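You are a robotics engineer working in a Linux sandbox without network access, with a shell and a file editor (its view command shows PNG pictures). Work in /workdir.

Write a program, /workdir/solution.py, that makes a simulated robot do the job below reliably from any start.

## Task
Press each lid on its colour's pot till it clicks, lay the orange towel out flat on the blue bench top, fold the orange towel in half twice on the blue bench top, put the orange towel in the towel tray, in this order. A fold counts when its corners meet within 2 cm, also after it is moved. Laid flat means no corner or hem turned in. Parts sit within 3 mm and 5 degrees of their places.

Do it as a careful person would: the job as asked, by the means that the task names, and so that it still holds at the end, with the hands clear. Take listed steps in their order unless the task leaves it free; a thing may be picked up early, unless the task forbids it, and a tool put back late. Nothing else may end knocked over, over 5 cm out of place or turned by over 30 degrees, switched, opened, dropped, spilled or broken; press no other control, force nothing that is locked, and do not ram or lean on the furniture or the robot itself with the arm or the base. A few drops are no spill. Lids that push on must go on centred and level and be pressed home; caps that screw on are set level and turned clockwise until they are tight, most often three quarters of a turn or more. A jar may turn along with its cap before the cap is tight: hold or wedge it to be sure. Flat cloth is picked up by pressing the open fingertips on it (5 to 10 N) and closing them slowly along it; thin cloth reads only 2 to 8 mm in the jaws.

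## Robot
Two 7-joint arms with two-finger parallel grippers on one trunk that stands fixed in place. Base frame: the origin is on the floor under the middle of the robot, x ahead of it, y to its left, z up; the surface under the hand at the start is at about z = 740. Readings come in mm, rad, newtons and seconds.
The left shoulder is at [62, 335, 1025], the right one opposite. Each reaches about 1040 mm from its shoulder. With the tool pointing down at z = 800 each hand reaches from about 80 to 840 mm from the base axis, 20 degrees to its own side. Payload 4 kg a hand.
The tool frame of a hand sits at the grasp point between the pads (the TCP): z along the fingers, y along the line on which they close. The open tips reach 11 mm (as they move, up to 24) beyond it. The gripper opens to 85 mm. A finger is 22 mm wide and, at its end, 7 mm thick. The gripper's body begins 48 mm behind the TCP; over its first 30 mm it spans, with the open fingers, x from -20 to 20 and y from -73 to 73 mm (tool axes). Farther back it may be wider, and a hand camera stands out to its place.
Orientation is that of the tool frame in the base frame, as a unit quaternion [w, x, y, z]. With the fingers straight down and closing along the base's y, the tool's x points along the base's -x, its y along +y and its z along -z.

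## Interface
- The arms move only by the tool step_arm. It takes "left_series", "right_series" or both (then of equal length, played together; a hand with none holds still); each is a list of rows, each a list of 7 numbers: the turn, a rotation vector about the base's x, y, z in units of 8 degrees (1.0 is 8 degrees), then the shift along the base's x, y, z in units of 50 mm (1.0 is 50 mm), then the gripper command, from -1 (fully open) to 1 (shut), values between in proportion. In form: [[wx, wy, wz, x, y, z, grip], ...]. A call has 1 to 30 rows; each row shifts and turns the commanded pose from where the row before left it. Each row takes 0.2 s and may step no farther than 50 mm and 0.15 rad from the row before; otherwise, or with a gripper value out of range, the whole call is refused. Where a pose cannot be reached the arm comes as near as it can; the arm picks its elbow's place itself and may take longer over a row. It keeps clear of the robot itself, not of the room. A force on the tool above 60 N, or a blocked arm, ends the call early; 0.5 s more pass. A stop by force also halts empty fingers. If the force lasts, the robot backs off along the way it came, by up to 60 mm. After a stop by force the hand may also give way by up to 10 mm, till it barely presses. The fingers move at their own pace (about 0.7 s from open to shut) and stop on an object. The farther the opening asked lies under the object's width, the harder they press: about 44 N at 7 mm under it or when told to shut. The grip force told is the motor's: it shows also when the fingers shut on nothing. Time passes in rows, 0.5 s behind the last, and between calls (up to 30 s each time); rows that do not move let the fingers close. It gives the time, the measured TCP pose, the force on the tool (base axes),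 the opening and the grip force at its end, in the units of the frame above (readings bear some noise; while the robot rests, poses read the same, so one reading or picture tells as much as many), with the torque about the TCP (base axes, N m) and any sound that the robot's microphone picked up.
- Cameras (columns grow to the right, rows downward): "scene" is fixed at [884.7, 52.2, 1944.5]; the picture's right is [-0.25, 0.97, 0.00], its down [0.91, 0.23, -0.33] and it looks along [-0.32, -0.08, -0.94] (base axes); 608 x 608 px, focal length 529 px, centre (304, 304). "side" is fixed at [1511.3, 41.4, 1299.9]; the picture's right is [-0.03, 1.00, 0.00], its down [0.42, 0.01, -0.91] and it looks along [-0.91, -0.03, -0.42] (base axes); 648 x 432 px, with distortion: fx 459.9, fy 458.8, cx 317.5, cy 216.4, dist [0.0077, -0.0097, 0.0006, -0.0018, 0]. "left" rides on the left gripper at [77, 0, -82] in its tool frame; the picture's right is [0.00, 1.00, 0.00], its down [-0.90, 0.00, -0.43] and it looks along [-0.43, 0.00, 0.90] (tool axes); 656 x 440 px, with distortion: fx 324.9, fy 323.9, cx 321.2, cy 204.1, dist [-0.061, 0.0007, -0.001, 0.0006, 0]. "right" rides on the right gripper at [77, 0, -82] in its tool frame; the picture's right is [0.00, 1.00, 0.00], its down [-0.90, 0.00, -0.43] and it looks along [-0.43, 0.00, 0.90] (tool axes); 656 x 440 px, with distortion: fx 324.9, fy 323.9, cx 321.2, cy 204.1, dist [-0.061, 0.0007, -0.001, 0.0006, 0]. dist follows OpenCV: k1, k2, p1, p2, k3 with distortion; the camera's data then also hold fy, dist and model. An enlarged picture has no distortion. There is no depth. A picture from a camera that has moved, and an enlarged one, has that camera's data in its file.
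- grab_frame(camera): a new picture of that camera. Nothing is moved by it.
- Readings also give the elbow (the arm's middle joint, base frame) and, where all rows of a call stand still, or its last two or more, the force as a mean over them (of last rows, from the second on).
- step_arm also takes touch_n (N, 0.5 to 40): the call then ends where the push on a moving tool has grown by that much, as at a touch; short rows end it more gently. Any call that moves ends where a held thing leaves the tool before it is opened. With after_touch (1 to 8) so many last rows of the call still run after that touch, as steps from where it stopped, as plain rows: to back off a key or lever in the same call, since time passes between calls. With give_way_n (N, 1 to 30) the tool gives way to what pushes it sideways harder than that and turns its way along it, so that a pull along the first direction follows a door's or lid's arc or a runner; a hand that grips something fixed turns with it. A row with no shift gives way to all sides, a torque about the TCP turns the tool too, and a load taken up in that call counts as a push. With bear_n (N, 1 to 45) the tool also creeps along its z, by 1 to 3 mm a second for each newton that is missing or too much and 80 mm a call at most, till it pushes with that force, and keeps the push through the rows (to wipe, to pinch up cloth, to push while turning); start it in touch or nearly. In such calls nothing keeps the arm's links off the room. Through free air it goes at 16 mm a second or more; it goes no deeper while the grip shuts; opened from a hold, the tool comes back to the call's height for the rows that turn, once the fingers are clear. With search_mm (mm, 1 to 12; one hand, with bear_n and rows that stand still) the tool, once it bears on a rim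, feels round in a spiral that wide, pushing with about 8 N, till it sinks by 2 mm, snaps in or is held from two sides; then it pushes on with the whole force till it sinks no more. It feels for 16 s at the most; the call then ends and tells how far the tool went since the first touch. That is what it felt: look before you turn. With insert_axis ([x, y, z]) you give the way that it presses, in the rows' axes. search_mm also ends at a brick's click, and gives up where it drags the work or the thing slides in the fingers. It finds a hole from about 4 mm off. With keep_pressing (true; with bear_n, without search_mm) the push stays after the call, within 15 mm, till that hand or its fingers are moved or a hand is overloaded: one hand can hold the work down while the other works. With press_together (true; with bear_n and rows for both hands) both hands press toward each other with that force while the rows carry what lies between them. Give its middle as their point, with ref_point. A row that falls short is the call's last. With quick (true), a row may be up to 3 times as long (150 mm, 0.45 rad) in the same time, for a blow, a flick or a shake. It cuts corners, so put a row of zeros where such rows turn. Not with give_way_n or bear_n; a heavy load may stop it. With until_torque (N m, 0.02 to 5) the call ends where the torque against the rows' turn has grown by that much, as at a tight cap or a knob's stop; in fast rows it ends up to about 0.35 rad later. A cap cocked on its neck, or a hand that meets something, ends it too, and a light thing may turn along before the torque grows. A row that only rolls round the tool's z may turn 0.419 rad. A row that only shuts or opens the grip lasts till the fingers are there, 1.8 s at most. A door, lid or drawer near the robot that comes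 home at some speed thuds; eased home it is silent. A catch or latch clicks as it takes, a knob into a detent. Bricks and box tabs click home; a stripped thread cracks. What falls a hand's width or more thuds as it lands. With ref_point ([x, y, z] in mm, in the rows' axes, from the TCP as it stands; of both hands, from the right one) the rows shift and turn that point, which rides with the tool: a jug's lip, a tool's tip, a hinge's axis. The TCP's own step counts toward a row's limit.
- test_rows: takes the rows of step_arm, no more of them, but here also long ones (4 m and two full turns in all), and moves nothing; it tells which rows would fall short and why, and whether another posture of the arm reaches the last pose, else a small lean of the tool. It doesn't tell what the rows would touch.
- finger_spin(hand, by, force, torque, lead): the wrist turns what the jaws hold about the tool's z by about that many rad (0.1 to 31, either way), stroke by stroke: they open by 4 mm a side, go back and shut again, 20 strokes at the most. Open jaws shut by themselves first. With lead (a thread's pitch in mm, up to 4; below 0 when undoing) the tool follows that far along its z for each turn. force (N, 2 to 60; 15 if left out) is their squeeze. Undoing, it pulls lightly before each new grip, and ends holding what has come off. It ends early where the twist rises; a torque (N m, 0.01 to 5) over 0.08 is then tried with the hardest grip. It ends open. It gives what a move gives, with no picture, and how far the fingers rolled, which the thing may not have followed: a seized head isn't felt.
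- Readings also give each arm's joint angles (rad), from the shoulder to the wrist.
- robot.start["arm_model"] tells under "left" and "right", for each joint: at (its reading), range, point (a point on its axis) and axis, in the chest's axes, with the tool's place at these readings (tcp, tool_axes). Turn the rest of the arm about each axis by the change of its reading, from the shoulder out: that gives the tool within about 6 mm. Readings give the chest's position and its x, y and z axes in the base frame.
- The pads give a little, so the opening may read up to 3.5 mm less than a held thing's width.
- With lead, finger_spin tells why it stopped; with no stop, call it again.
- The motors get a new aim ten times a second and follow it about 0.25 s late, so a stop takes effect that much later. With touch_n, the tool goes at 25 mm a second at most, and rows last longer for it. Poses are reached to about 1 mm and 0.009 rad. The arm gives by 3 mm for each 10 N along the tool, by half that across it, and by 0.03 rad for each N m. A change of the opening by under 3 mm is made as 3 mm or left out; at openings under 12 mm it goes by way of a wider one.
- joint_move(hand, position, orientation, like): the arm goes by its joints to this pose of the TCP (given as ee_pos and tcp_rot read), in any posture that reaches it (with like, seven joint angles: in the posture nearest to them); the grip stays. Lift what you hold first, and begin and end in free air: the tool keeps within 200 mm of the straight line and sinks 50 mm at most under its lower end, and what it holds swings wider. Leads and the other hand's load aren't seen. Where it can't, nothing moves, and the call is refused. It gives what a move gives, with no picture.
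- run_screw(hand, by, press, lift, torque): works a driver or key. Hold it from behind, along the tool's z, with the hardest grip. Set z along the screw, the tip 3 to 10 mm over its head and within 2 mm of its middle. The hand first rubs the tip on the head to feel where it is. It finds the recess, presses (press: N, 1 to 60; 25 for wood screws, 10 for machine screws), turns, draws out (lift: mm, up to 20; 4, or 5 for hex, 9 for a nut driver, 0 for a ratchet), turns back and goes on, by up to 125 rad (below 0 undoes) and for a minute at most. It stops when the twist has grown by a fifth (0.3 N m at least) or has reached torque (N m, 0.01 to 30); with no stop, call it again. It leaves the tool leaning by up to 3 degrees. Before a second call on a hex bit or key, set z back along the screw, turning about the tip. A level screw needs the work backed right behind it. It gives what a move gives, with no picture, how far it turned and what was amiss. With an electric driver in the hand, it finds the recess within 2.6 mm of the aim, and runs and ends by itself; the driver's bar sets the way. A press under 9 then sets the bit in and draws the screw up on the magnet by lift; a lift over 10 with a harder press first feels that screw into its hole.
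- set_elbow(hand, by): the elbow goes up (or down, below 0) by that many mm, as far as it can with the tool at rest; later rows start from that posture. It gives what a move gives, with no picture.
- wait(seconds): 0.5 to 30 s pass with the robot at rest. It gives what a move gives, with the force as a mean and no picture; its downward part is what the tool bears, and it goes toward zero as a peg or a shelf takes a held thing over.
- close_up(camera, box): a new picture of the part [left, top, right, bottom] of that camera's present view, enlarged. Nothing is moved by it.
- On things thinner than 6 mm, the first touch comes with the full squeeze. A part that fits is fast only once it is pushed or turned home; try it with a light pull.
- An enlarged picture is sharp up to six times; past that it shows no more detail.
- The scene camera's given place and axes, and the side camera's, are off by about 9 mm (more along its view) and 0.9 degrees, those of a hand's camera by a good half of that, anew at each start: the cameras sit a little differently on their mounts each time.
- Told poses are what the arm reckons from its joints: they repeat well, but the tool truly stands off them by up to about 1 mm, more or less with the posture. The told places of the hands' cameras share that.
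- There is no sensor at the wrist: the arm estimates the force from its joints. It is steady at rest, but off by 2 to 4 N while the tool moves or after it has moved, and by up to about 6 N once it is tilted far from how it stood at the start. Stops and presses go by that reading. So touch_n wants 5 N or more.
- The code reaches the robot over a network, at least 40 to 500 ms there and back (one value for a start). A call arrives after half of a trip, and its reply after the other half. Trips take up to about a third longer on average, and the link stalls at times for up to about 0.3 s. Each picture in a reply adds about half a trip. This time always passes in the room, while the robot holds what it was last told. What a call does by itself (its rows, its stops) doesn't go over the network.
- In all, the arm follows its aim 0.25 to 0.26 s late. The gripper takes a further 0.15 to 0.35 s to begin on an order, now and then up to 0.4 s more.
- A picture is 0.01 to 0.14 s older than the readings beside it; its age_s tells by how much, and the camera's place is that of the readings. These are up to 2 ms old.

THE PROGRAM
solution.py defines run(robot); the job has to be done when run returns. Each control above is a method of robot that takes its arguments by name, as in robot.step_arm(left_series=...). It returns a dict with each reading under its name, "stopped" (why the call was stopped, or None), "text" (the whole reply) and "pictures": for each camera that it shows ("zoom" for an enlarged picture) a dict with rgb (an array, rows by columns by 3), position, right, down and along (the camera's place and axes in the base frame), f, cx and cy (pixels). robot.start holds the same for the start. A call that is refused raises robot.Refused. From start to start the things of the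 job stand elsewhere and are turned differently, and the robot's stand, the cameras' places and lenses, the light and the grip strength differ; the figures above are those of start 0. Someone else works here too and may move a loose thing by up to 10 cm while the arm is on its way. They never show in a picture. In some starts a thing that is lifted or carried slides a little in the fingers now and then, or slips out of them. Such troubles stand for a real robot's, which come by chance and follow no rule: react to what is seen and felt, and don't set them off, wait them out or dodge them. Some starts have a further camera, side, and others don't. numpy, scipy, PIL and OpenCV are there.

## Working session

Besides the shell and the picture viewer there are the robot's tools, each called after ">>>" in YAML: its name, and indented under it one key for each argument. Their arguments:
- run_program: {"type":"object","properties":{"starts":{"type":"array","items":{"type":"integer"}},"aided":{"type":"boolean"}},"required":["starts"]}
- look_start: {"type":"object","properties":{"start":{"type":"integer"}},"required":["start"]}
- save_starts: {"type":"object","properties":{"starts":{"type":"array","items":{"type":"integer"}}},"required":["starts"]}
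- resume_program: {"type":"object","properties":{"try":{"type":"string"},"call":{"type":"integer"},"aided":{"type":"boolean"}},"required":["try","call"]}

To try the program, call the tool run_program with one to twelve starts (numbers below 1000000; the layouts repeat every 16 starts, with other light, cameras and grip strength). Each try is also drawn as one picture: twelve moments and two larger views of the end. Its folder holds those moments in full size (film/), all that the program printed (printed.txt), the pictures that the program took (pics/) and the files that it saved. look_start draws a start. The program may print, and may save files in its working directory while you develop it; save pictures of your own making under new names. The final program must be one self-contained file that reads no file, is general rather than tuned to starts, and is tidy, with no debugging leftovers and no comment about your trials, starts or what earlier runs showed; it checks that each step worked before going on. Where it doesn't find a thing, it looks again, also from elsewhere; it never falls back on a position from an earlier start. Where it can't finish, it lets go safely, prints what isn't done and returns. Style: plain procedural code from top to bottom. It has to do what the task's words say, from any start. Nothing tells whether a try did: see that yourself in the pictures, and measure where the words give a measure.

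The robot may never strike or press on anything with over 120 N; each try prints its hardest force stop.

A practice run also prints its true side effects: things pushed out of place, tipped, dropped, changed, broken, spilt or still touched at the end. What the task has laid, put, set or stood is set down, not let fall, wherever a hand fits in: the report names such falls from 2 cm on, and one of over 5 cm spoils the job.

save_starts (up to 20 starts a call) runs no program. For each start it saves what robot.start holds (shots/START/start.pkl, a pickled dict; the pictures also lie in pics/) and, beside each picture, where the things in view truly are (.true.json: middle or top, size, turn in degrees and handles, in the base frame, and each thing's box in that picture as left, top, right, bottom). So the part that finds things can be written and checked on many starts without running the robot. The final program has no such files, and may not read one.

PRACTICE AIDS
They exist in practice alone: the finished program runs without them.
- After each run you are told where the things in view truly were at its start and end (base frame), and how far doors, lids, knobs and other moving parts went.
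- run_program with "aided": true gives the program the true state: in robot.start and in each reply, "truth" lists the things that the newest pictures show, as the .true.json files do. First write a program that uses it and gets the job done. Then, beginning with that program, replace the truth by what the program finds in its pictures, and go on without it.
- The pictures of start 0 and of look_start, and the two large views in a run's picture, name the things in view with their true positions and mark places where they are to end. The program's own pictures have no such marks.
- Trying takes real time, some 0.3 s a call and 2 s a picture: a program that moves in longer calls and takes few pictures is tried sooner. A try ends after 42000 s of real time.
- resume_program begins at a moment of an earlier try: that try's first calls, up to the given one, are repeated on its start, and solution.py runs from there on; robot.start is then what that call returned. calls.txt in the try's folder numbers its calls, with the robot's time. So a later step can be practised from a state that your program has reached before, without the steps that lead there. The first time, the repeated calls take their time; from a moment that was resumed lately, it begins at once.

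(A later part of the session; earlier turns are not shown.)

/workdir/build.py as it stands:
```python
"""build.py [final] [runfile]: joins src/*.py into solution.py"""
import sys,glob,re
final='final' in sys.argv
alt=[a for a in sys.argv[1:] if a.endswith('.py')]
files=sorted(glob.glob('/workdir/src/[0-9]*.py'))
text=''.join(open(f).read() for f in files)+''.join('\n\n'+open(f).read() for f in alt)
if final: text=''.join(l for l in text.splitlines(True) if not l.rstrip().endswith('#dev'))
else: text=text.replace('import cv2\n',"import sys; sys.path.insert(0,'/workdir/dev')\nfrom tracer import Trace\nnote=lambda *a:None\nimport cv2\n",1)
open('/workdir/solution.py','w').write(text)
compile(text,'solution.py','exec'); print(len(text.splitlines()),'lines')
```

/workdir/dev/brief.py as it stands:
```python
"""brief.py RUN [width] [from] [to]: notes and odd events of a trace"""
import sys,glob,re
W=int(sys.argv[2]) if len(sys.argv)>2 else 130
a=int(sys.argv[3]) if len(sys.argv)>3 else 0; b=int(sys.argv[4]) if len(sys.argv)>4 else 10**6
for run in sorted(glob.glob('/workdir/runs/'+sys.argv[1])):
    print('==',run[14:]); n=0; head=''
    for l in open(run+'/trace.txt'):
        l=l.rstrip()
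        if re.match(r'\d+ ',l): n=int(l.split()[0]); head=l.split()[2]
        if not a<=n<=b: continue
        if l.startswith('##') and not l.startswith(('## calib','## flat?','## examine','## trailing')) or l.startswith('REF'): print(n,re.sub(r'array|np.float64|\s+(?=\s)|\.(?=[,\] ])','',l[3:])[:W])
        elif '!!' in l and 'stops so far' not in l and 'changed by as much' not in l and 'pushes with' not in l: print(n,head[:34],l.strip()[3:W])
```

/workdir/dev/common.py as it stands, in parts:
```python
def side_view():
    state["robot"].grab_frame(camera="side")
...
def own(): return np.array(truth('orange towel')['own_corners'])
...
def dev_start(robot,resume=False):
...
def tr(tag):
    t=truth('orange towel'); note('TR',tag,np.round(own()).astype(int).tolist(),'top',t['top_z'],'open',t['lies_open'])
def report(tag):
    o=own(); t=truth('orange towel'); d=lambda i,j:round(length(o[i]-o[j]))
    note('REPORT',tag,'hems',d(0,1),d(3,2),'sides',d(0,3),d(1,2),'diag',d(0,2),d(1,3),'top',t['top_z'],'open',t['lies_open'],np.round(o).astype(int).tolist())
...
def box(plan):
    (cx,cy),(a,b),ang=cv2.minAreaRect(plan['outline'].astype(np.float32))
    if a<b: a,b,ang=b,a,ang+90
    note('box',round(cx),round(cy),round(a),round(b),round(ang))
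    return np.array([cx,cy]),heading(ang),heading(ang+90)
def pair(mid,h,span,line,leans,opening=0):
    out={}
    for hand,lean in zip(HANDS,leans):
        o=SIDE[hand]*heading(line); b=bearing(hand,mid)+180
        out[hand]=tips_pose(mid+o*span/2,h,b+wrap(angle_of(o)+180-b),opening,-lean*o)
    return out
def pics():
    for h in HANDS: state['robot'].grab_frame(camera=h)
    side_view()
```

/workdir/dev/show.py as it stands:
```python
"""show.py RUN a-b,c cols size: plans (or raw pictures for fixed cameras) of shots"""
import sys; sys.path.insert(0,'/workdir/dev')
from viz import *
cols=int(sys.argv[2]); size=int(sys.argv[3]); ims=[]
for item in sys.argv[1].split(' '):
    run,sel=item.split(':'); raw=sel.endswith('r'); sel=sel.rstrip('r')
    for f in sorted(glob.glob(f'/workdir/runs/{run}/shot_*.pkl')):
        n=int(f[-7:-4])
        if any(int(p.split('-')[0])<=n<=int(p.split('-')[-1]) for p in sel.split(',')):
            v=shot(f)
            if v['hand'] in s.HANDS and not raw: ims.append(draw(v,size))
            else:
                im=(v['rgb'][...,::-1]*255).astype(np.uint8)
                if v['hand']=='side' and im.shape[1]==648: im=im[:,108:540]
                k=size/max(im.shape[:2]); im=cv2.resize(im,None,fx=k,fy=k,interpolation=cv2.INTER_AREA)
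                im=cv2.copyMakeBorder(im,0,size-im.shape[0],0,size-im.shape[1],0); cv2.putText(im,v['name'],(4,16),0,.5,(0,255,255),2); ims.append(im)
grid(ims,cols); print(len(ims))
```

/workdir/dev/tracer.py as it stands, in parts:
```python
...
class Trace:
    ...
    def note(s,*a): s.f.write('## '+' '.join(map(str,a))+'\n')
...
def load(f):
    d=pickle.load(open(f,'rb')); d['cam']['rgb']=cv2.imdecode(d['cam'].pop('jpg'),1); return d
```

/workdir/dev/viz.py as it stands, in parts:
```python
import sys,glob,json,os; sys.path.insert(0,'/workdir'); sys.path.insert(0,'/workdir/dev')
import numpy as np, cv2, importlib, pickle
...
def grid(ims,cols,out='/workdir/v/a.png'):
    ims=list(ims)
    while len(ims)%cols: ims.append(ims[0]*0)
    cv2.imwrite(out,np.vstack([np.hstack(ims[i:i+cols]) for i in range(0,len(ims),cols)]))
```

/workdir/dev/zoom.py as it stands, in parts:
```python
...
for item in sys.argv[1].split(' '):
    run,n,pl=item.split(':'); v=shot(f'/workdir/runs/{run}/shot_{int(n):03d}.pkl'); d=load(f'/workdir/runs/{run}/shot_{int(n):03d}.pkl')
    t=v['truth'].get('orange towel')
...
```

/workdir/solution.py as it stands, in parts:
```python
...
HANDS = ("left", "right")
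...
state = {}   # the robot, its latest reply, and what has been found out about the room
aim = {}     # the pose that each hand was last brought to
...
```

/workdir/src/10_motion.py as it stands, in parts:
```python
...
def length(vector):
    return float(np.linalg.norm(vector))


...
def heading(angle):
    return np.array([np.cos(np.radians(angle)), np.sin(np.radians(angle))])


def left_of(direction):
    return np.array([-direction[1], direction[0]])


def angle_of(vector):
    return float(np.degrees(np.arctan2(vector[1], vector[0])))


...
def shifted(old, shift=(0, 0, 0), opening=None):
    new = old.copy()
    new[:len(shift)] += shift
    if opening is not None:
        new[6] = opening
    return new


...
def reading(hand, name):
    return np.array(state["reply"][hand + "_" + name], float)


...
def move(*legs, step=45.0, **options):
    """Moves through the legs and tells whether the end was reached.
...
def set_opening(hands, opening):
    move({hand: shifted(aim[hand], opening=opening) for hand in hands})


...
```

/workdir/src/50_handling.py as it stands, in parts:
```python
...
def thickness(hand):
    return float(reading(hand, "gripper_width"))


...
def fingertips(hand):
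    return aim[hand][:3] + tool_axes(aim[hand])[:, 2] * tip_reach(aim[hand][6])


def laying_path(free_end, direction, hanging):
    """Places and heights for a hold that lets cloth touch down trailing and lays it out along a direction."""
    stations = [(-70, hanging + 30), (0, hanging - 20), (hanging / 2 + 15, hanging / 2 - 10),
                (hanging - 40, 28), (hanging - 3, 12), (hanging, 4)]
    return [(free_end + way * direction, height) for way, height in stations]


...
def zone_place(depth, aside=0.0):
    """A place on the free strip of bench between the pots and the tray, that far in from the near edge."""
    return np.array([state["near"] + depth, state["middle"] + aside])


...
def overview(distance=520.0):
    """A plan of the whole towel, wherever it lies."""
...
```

View /workdir/v/a.png

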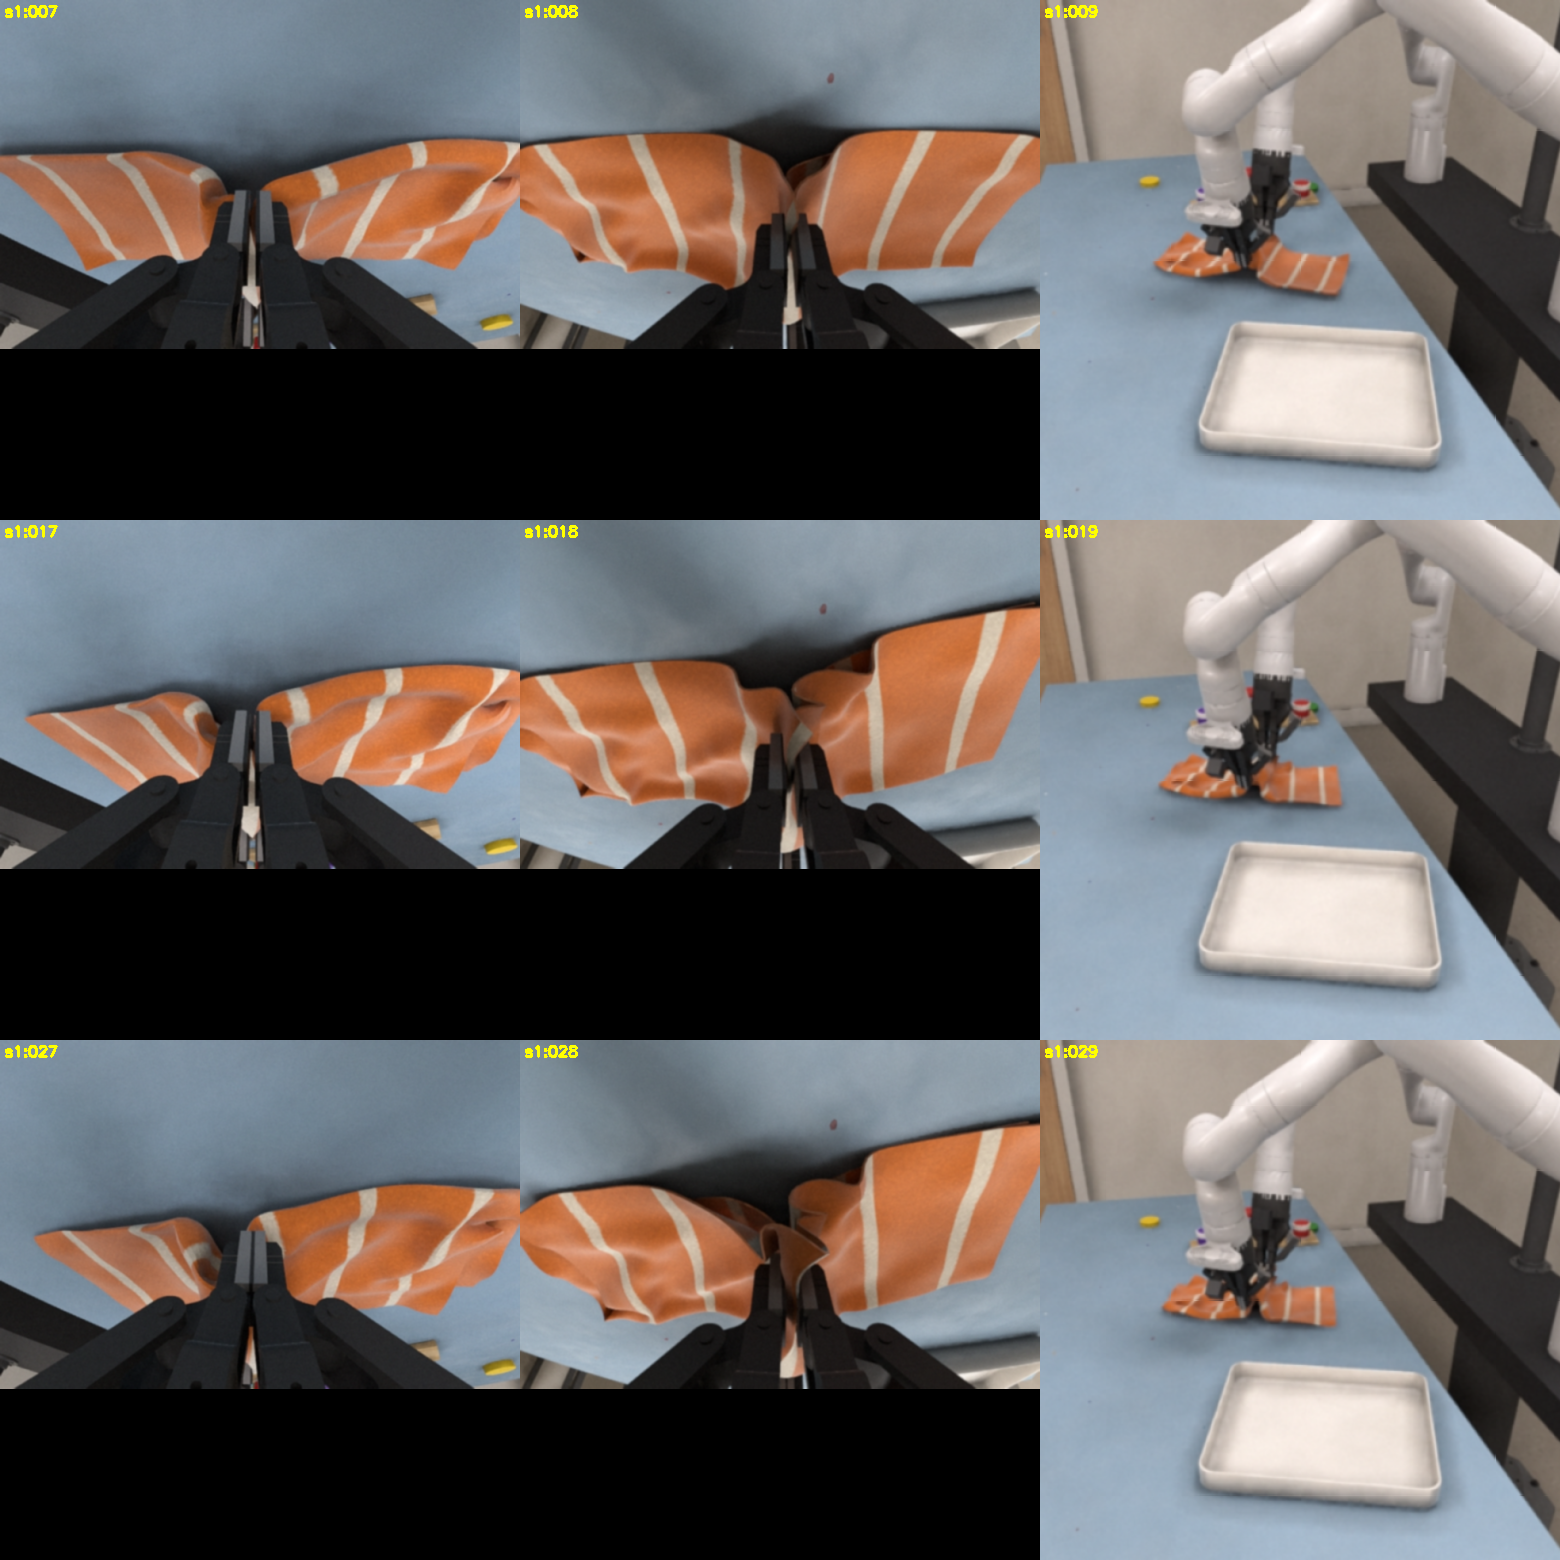

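```bash
cd /workdir && sed -n '84,92p' runs/019_start1/calls.txt; cat > dev/exp4.py <<'E'
def run(robot):
    dev_start(robot,True); tr('start')
    l,r=fingertips('left')[:2],fingertips('right')[:2]; mid=(l+r)/2; line=angle_of(l-r); span=length(l-r); leans=(18,18); opening=56; note(mid,line,span)
    hanging=213-opening/2; d=heading(line-90); path=laying_path(zone_place(200)-d*106,d,hanging)
    move(pair(mid,hanging+45,span,line,leans),{'rows':3},step=20); tr('hanging'); pics()
    move(pair(*path[0],span,line,leans),{'rows':3},step=20)
    move(*[pair(p,h+3,span,line,leans) for p,h in path[1:]],step=20); tr('laid')
    set_opening(HANDS,24); move({h:shifted(aim[h],[0,0,70]) for h in HANDS},step=15); report('fold2'); side_view(); box(overview())
E
python3 build.py dev/common.py dev/exp4.py
```

```text
84 211.4 s grab_frame
85 216.7 s step_arm
86 221.2 s step_arm
87 222.5 s step_arm
88 224.1 s step_arm
89 235.3 s step_arm
90 236.6 s step_arm
91 236.7 s grab_frame
92 236.9 s grab_frame
1131 lines
```

>>> resume_program:
  try: "019_start1"
  call: 90
  aided: true

```text
start 1: the program ran to its end; ended at 261 s after 13 calls; force stops 0; side effects: none; picture: runs/020_start1/film.png
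truly, at the start (base frame, mm): red pot lid middle [498.0, -451.0, 746.0], turned -143.0 degrees; yellow pot lid middle [761.0, -437.0, 746.0], turned 164.0 degrees; green pot lid middle [372.0, -310.0, 746.0], turned 126.0 degrees; purple pot lid middle [460.0, -354.0, 746.0], turned -104.0 degrees; orange towel middle [543.0, 25.0, 758.0], its own corners [[528.0, -24.0, 741.0], [603.0, -65.0, 762.0], [643.0, 60.0, 741.0], [446.0, 154.0, 741.0]], 26% lying open; blue bench top top [680.0, 50.0, 740.0], turned -90.0 degrees; tray top [537.0, 434.0, 744.0], turned -109.0 degrees; towel tray middle [537.0, 434.0, 757.0], turned -109.0 degrees
truly, at the end (base frame, mm): red pot lid middle [498.0, -451.0, 746.0], turned -143.0 degrees; yellow pot lid middle [761.0, -437.0, 746.0], turned 164.0 degrees; green pot lid middle [372.0, -310.0, 746.0], turned 126.0 degrees; purple pot lid middle [460.0, -354.0, 746.0], turned -104.0 degrees; orange towel middle [519.0, 21.0, 746.0], its own corners [[401.0, 56.0, 741.0], [463.0, 27.0, 741.0], [390.0, -12.0, 745.0], [434.0, 14.0, 741.0]], 28% lying open; blue bench top top [680.0, 50.0, 740.0], turned -90.0 degrees; tray top [537.0, 434.0, 744.0], turned -109.0 degrees
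```

```bash
cd /workdir; python3 dev/brief.py '020_*' 190 | awk 'NR<=30'; python3 dev/show.py '020_start1:1-99r' 3 560
```

```text
== 020_start1
0 TR start [[706, -92, 743], [690, -93, 760], [386, 70, 760], [386, 73, 742]] top 806.0 open 0.43
0 [570.38510105 58.33355211] 60.65395502878394 109.13168355302626
1 TR hanging [[549, 27, 755], [560, -3, 778], [499, -10, 791], [541, -9, 784]] top 994.0 open 0.07
6 TR laid [[402, 55, 741], [463, 27, 741], [392, -14, 745], [434, 14, 741]] top 773.0 open 0.27
8 REPORT fold2 hems 68 51 sides 53 83 diag 69 32 top 771.0 open 0.28 [[401, 56, 741], [463, 27, 741], [390, -12, 745], [434, 14, 741]]
13 box 513 26 218 180 152
5
```

View /workdir/v/a.png

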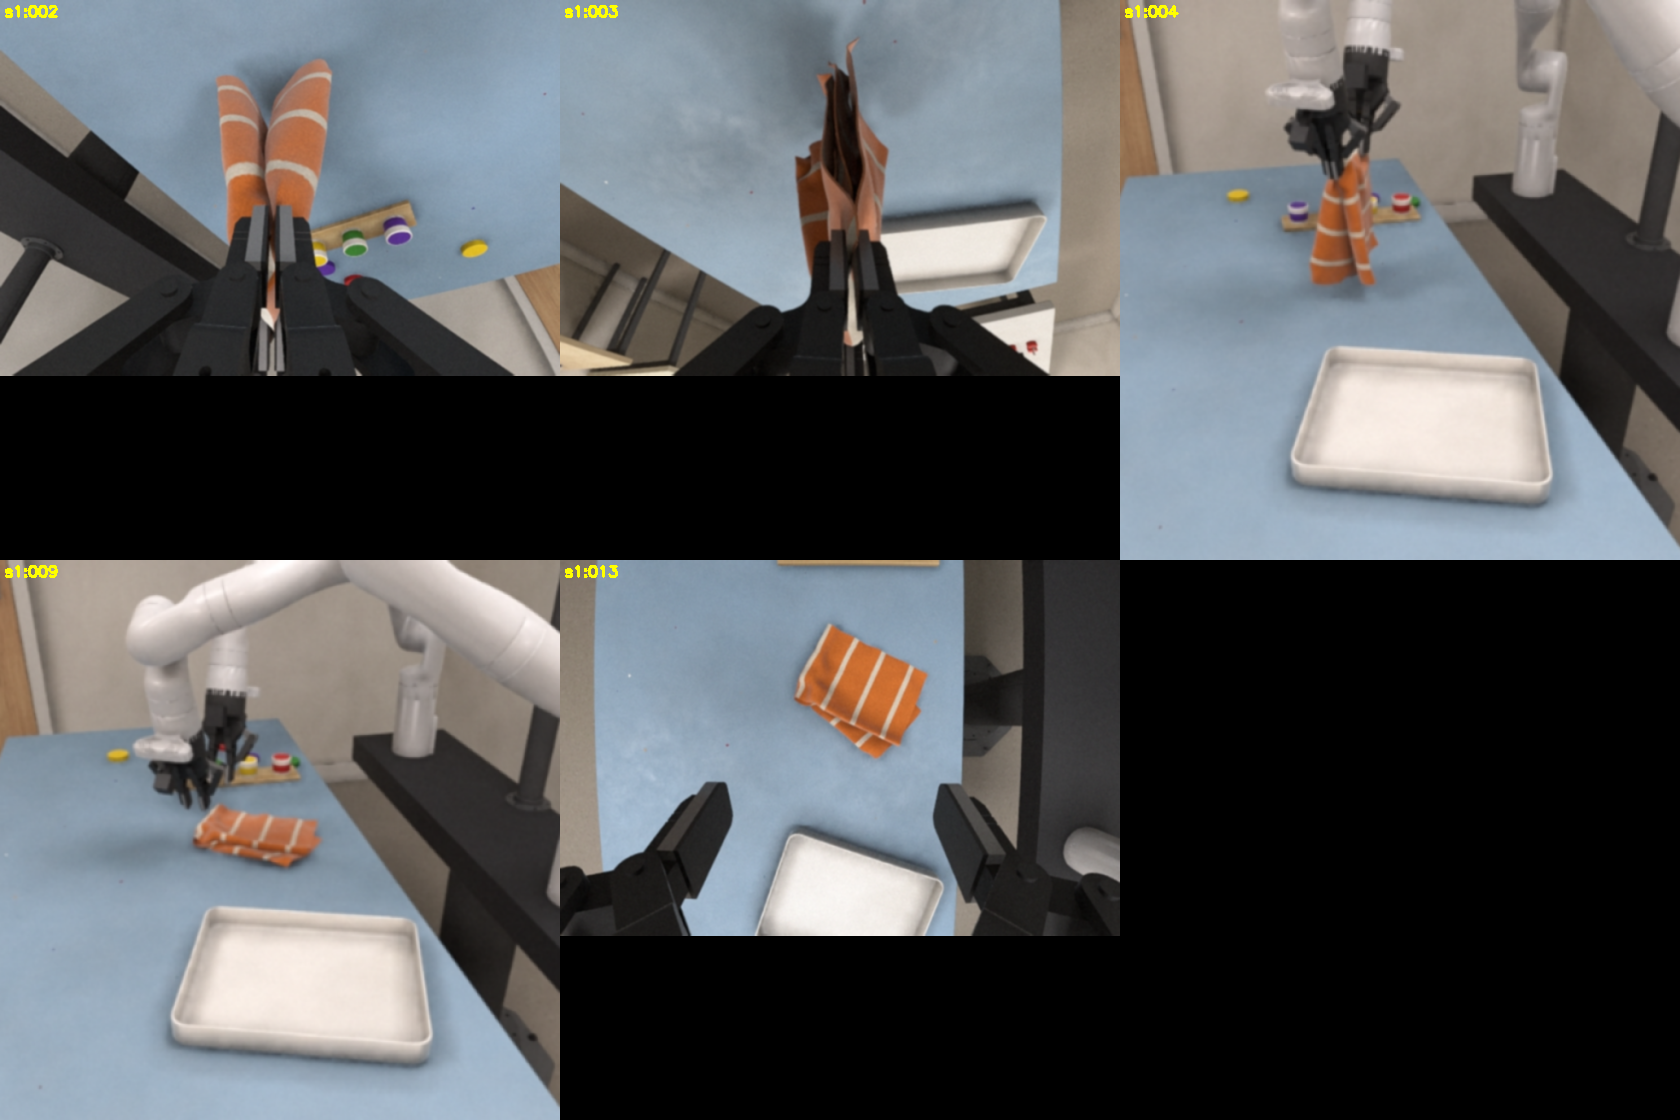

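```bash
cd /workdir && cat >> dev/common.py <<'E'
def soft_path(end,d,hanging,run=90):
    """end: where the hold ends up"""
    st=[(-run-30,hanging+14),(-run*.45,hanging-8),(25,hanging-34),(hanging/2+25,hanging/2-12),(hanging-35,28),(hanging-3,12),(hanging,5)]
    return [(end+(w-hanging)*d,h) for w,h in st]
def rel(tag,mid,line):
    o=own(); a=heading(line); note('REL',tag,[(round((p[:2]-mid)@a),round((p[:2]-mid)@-left_of(a)),round(p[2]-740)) for p in o])
E
cat > dev/exp4.py <<'E'
def run(robot):
    dev_start(robot,True); tr('start')
    l,r=fingertips('left')[:2],fingertips('right')[:2]; mid=(l+r)/2; line=angle_of(l-r); span=length(l-r); leans=(18,18); opening=56
    for h in('right','left'):
        set_opening([h],40); move({h:pair(mid,22,span,line,leans,40)[h]},step=12); state['robot'].grab_frame(camera=h)
        move({h:pair(mid,22,span,line,leans,0)[h]},{'rows':2}); note('regrip',h,thickness(h),reading(h,'grasp_force')); state['robot'].grab_frame(camera=h)
    hanging=213-opening/2-22; d=heading(line-90); path=soft_path(zone_place(330),d,hanging)
    move(pair(mid,hanging+45,span,line,leans),{'rows':3},step=20); rel('hanging',mid,line); pics()
    move(pair(*path[0],span,line,leans),{'rows':3},step=25); rel('start',path[0][0],line)
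    move(*[pair(p,h,span,line,leans) for p,h in path[1:]],step=20); rel('laid',path[-1][0],line)
    set_opening(HANDS,24); move({h:shifted(aim[h],[0,0,80]) for h in HANDS},step=15); report('fold2'); rel('free',path[-1][0],line); side_view(); box(overview())
E
python3 build.py dev/common.py dev/exp4.py
```

```text
1140 lines
```

>>> resume_program:
  try: "019_start1"
  call: 90
  aided: true

```text
start 1: the program ran to its end; ended at 270 s after 23 calls; force stops 0; side effects: none; picture: runs/021_start1/film.png
truly, at the start (base frame, mm): red pot lid middle [498.0, -451.0, 746.0], turned -143.0 degrees; yellow pot lid middle [761.0, -437.0, 746.0], turned 164.0 degrees; green pot lid middle [372.0, -310.0, 746.0], turned 126.0 degrees; purple pot lid middle [460.0, -354.0, 746.0], turned -104.0 degrees; orange towel middle [543.0, 25.0, 758.0], its own corners [[528.0, -24.0, 741.0], [603.0, -65.0, 762.0], [643.0, 60.0, 741.0], [446.0, 154.0, 741.0]], 26% lying open; blue bench top top [680.0, 50.0, 740.0], turned -90.0 degrees; tray top [537.0, 434.0, 744.0], turned -109.0 degrees; towel tray middle [537.0, 434.0, 757.0], turned -109.0 degrees
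truly, at the end (base frame, mm): red pot lid middle [498.0, -451.0, 746.0], turned -143.0 degrees; yellow pot lid middle [761.0, -437.0, 746.0], turned 164.0 degrees; green pot lid middle [372.0, -310.0, 746.0], turned 126.0 degrees; purple pot lid middle [460.0, -354.0, 746.0], turned -104.0 degrees; orange towel middle [592.0, 52.0, 748.0], its own corners [[498.0, 77.0, 741.0], [483.0, 38.0, 741.0], [462.0, 16.0, 757.0], [477.0, 39.0, 742.0]], 28% lying open; blue bench top top [680.0, 50.0, 740.0], turned -90.0 degrees; tray top [537.0, 434.0, 744.0], turned -109.0 degrees
```

```bash
cd /workdir; python3 dev/brief.py '021_*' 190 | awk 'NR<=30'; python3 dev/show.py '021_start1:1-99r' 3 520
```

```text
== 021_start1
0 TR start [[706, -92, 743], [690, -93, 760], [386, 70, 760], [386, 73, 742]] top 806.0 open 0.43
4 regrip right 3.6 37.2
9 regrip left 2.9 36.9
11 REL hanging [(-27, -6, 1), (-56, 8, 27), (-93, -25, 31), (-70, -6, 29)]
15 REL start [(-34, 57, 1), (-60, 35, 10), (-92, -13, 1), (-71, 20, 10)]
16 REL laid [(-34, -165, 1), (-77, -161, 1), (-106, -168, 17), (-78, -166, 2)]
18 REPORT fold2 hems 42 31 sides 43 34 diag 73 6 top 775.0 open 0.28 [[498, 77, 741], [483, 38, 741], [462, 16, 757], [477, 39, 742]]
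18 REL free [(-35, -166, 1), (-76, -160, 1), (-106, -168, 17), (-78, -166, 2)]
23 box 592 54 211 182 155
9
```

View /workdir/v/a.png

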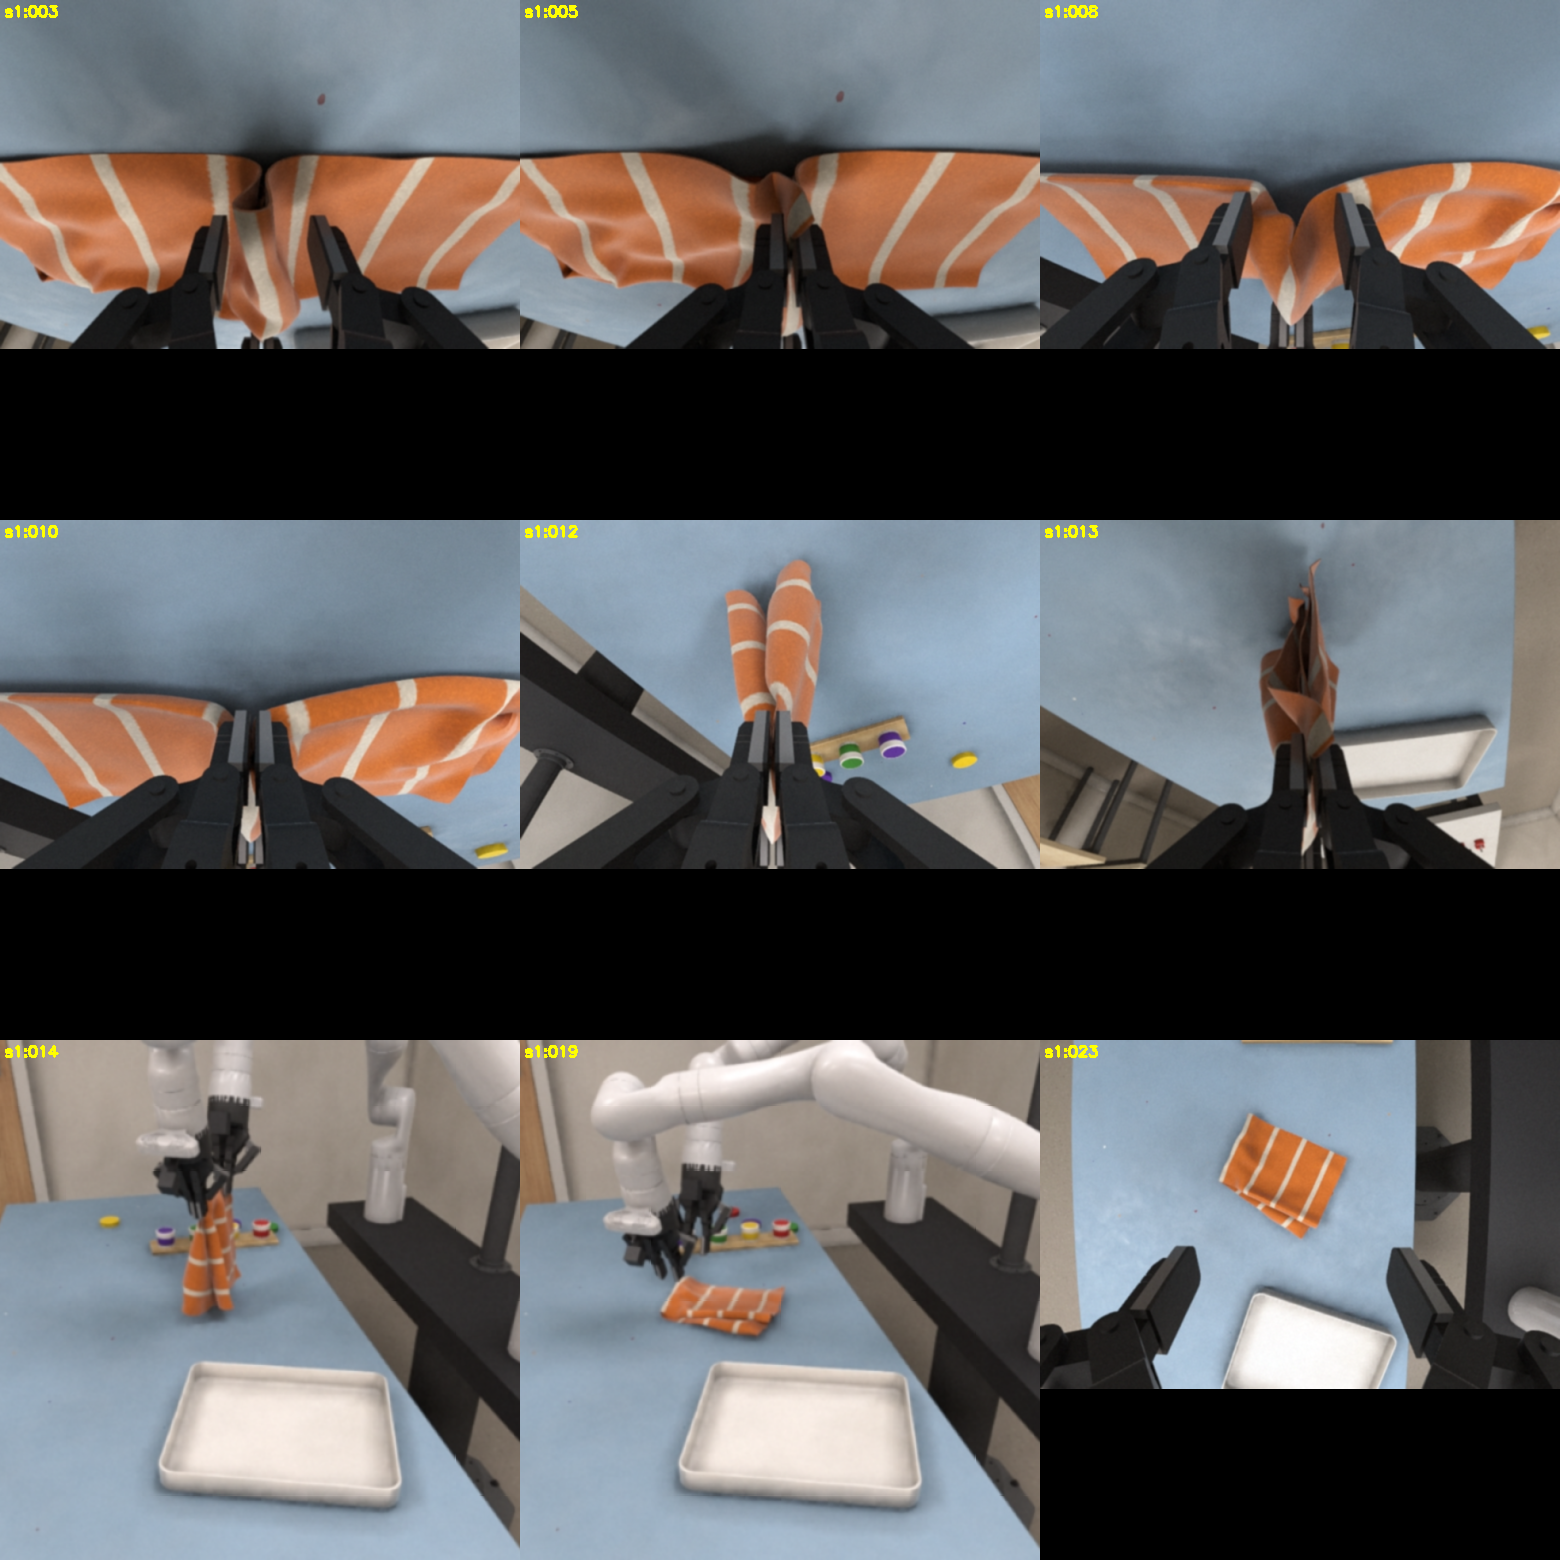

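```bash
cd /workdir && cat > dev/crop.py <<'E'
"""crop.py 'RUN:n:u,v,r ...' cols size gamma"""
import sys; sys.path.insert(0,'/workdir/dev')
from viz import *
cols=int(sys.argv[2]); size=int(sys.argv[3]); g=float(sys.argv[4]); ims=[]
for item in sys.argv[1].split(' '):
    run,n,pl=item.split(':'); im=load(f'/workdir/runs/{run}/shot_{int(n):03d}.pkl')['cam']['rgb'][...,::-1]
    u,v,r=map(float,pl.split(',')); k=size/2/r
    im=cv2.warpAffine(np.ascontiguousarray(im),np.array([[k,0,size/2-k*u],[0,k,size/2-k*v]]),(size,size),flags=cv2.INTER_CUBIC)
    im=((im/255)**g*255).astype(np.uint8); cv2.putText(im,run[:3]+':'+n,(4,16),0,.5,(0,255,255),2); ims.append(im)
grid(ims,cols)
E
python3 dev/crop.py '019_start1:8:345,240,90 021_start1:3:335,270,100 020_start1:3:335,190,130 019_start1:18:345,230,110 019_start1:28:335,250,110 019_start1:7:310,240,90' 3 560 0.5
```

```text
(no output)
```

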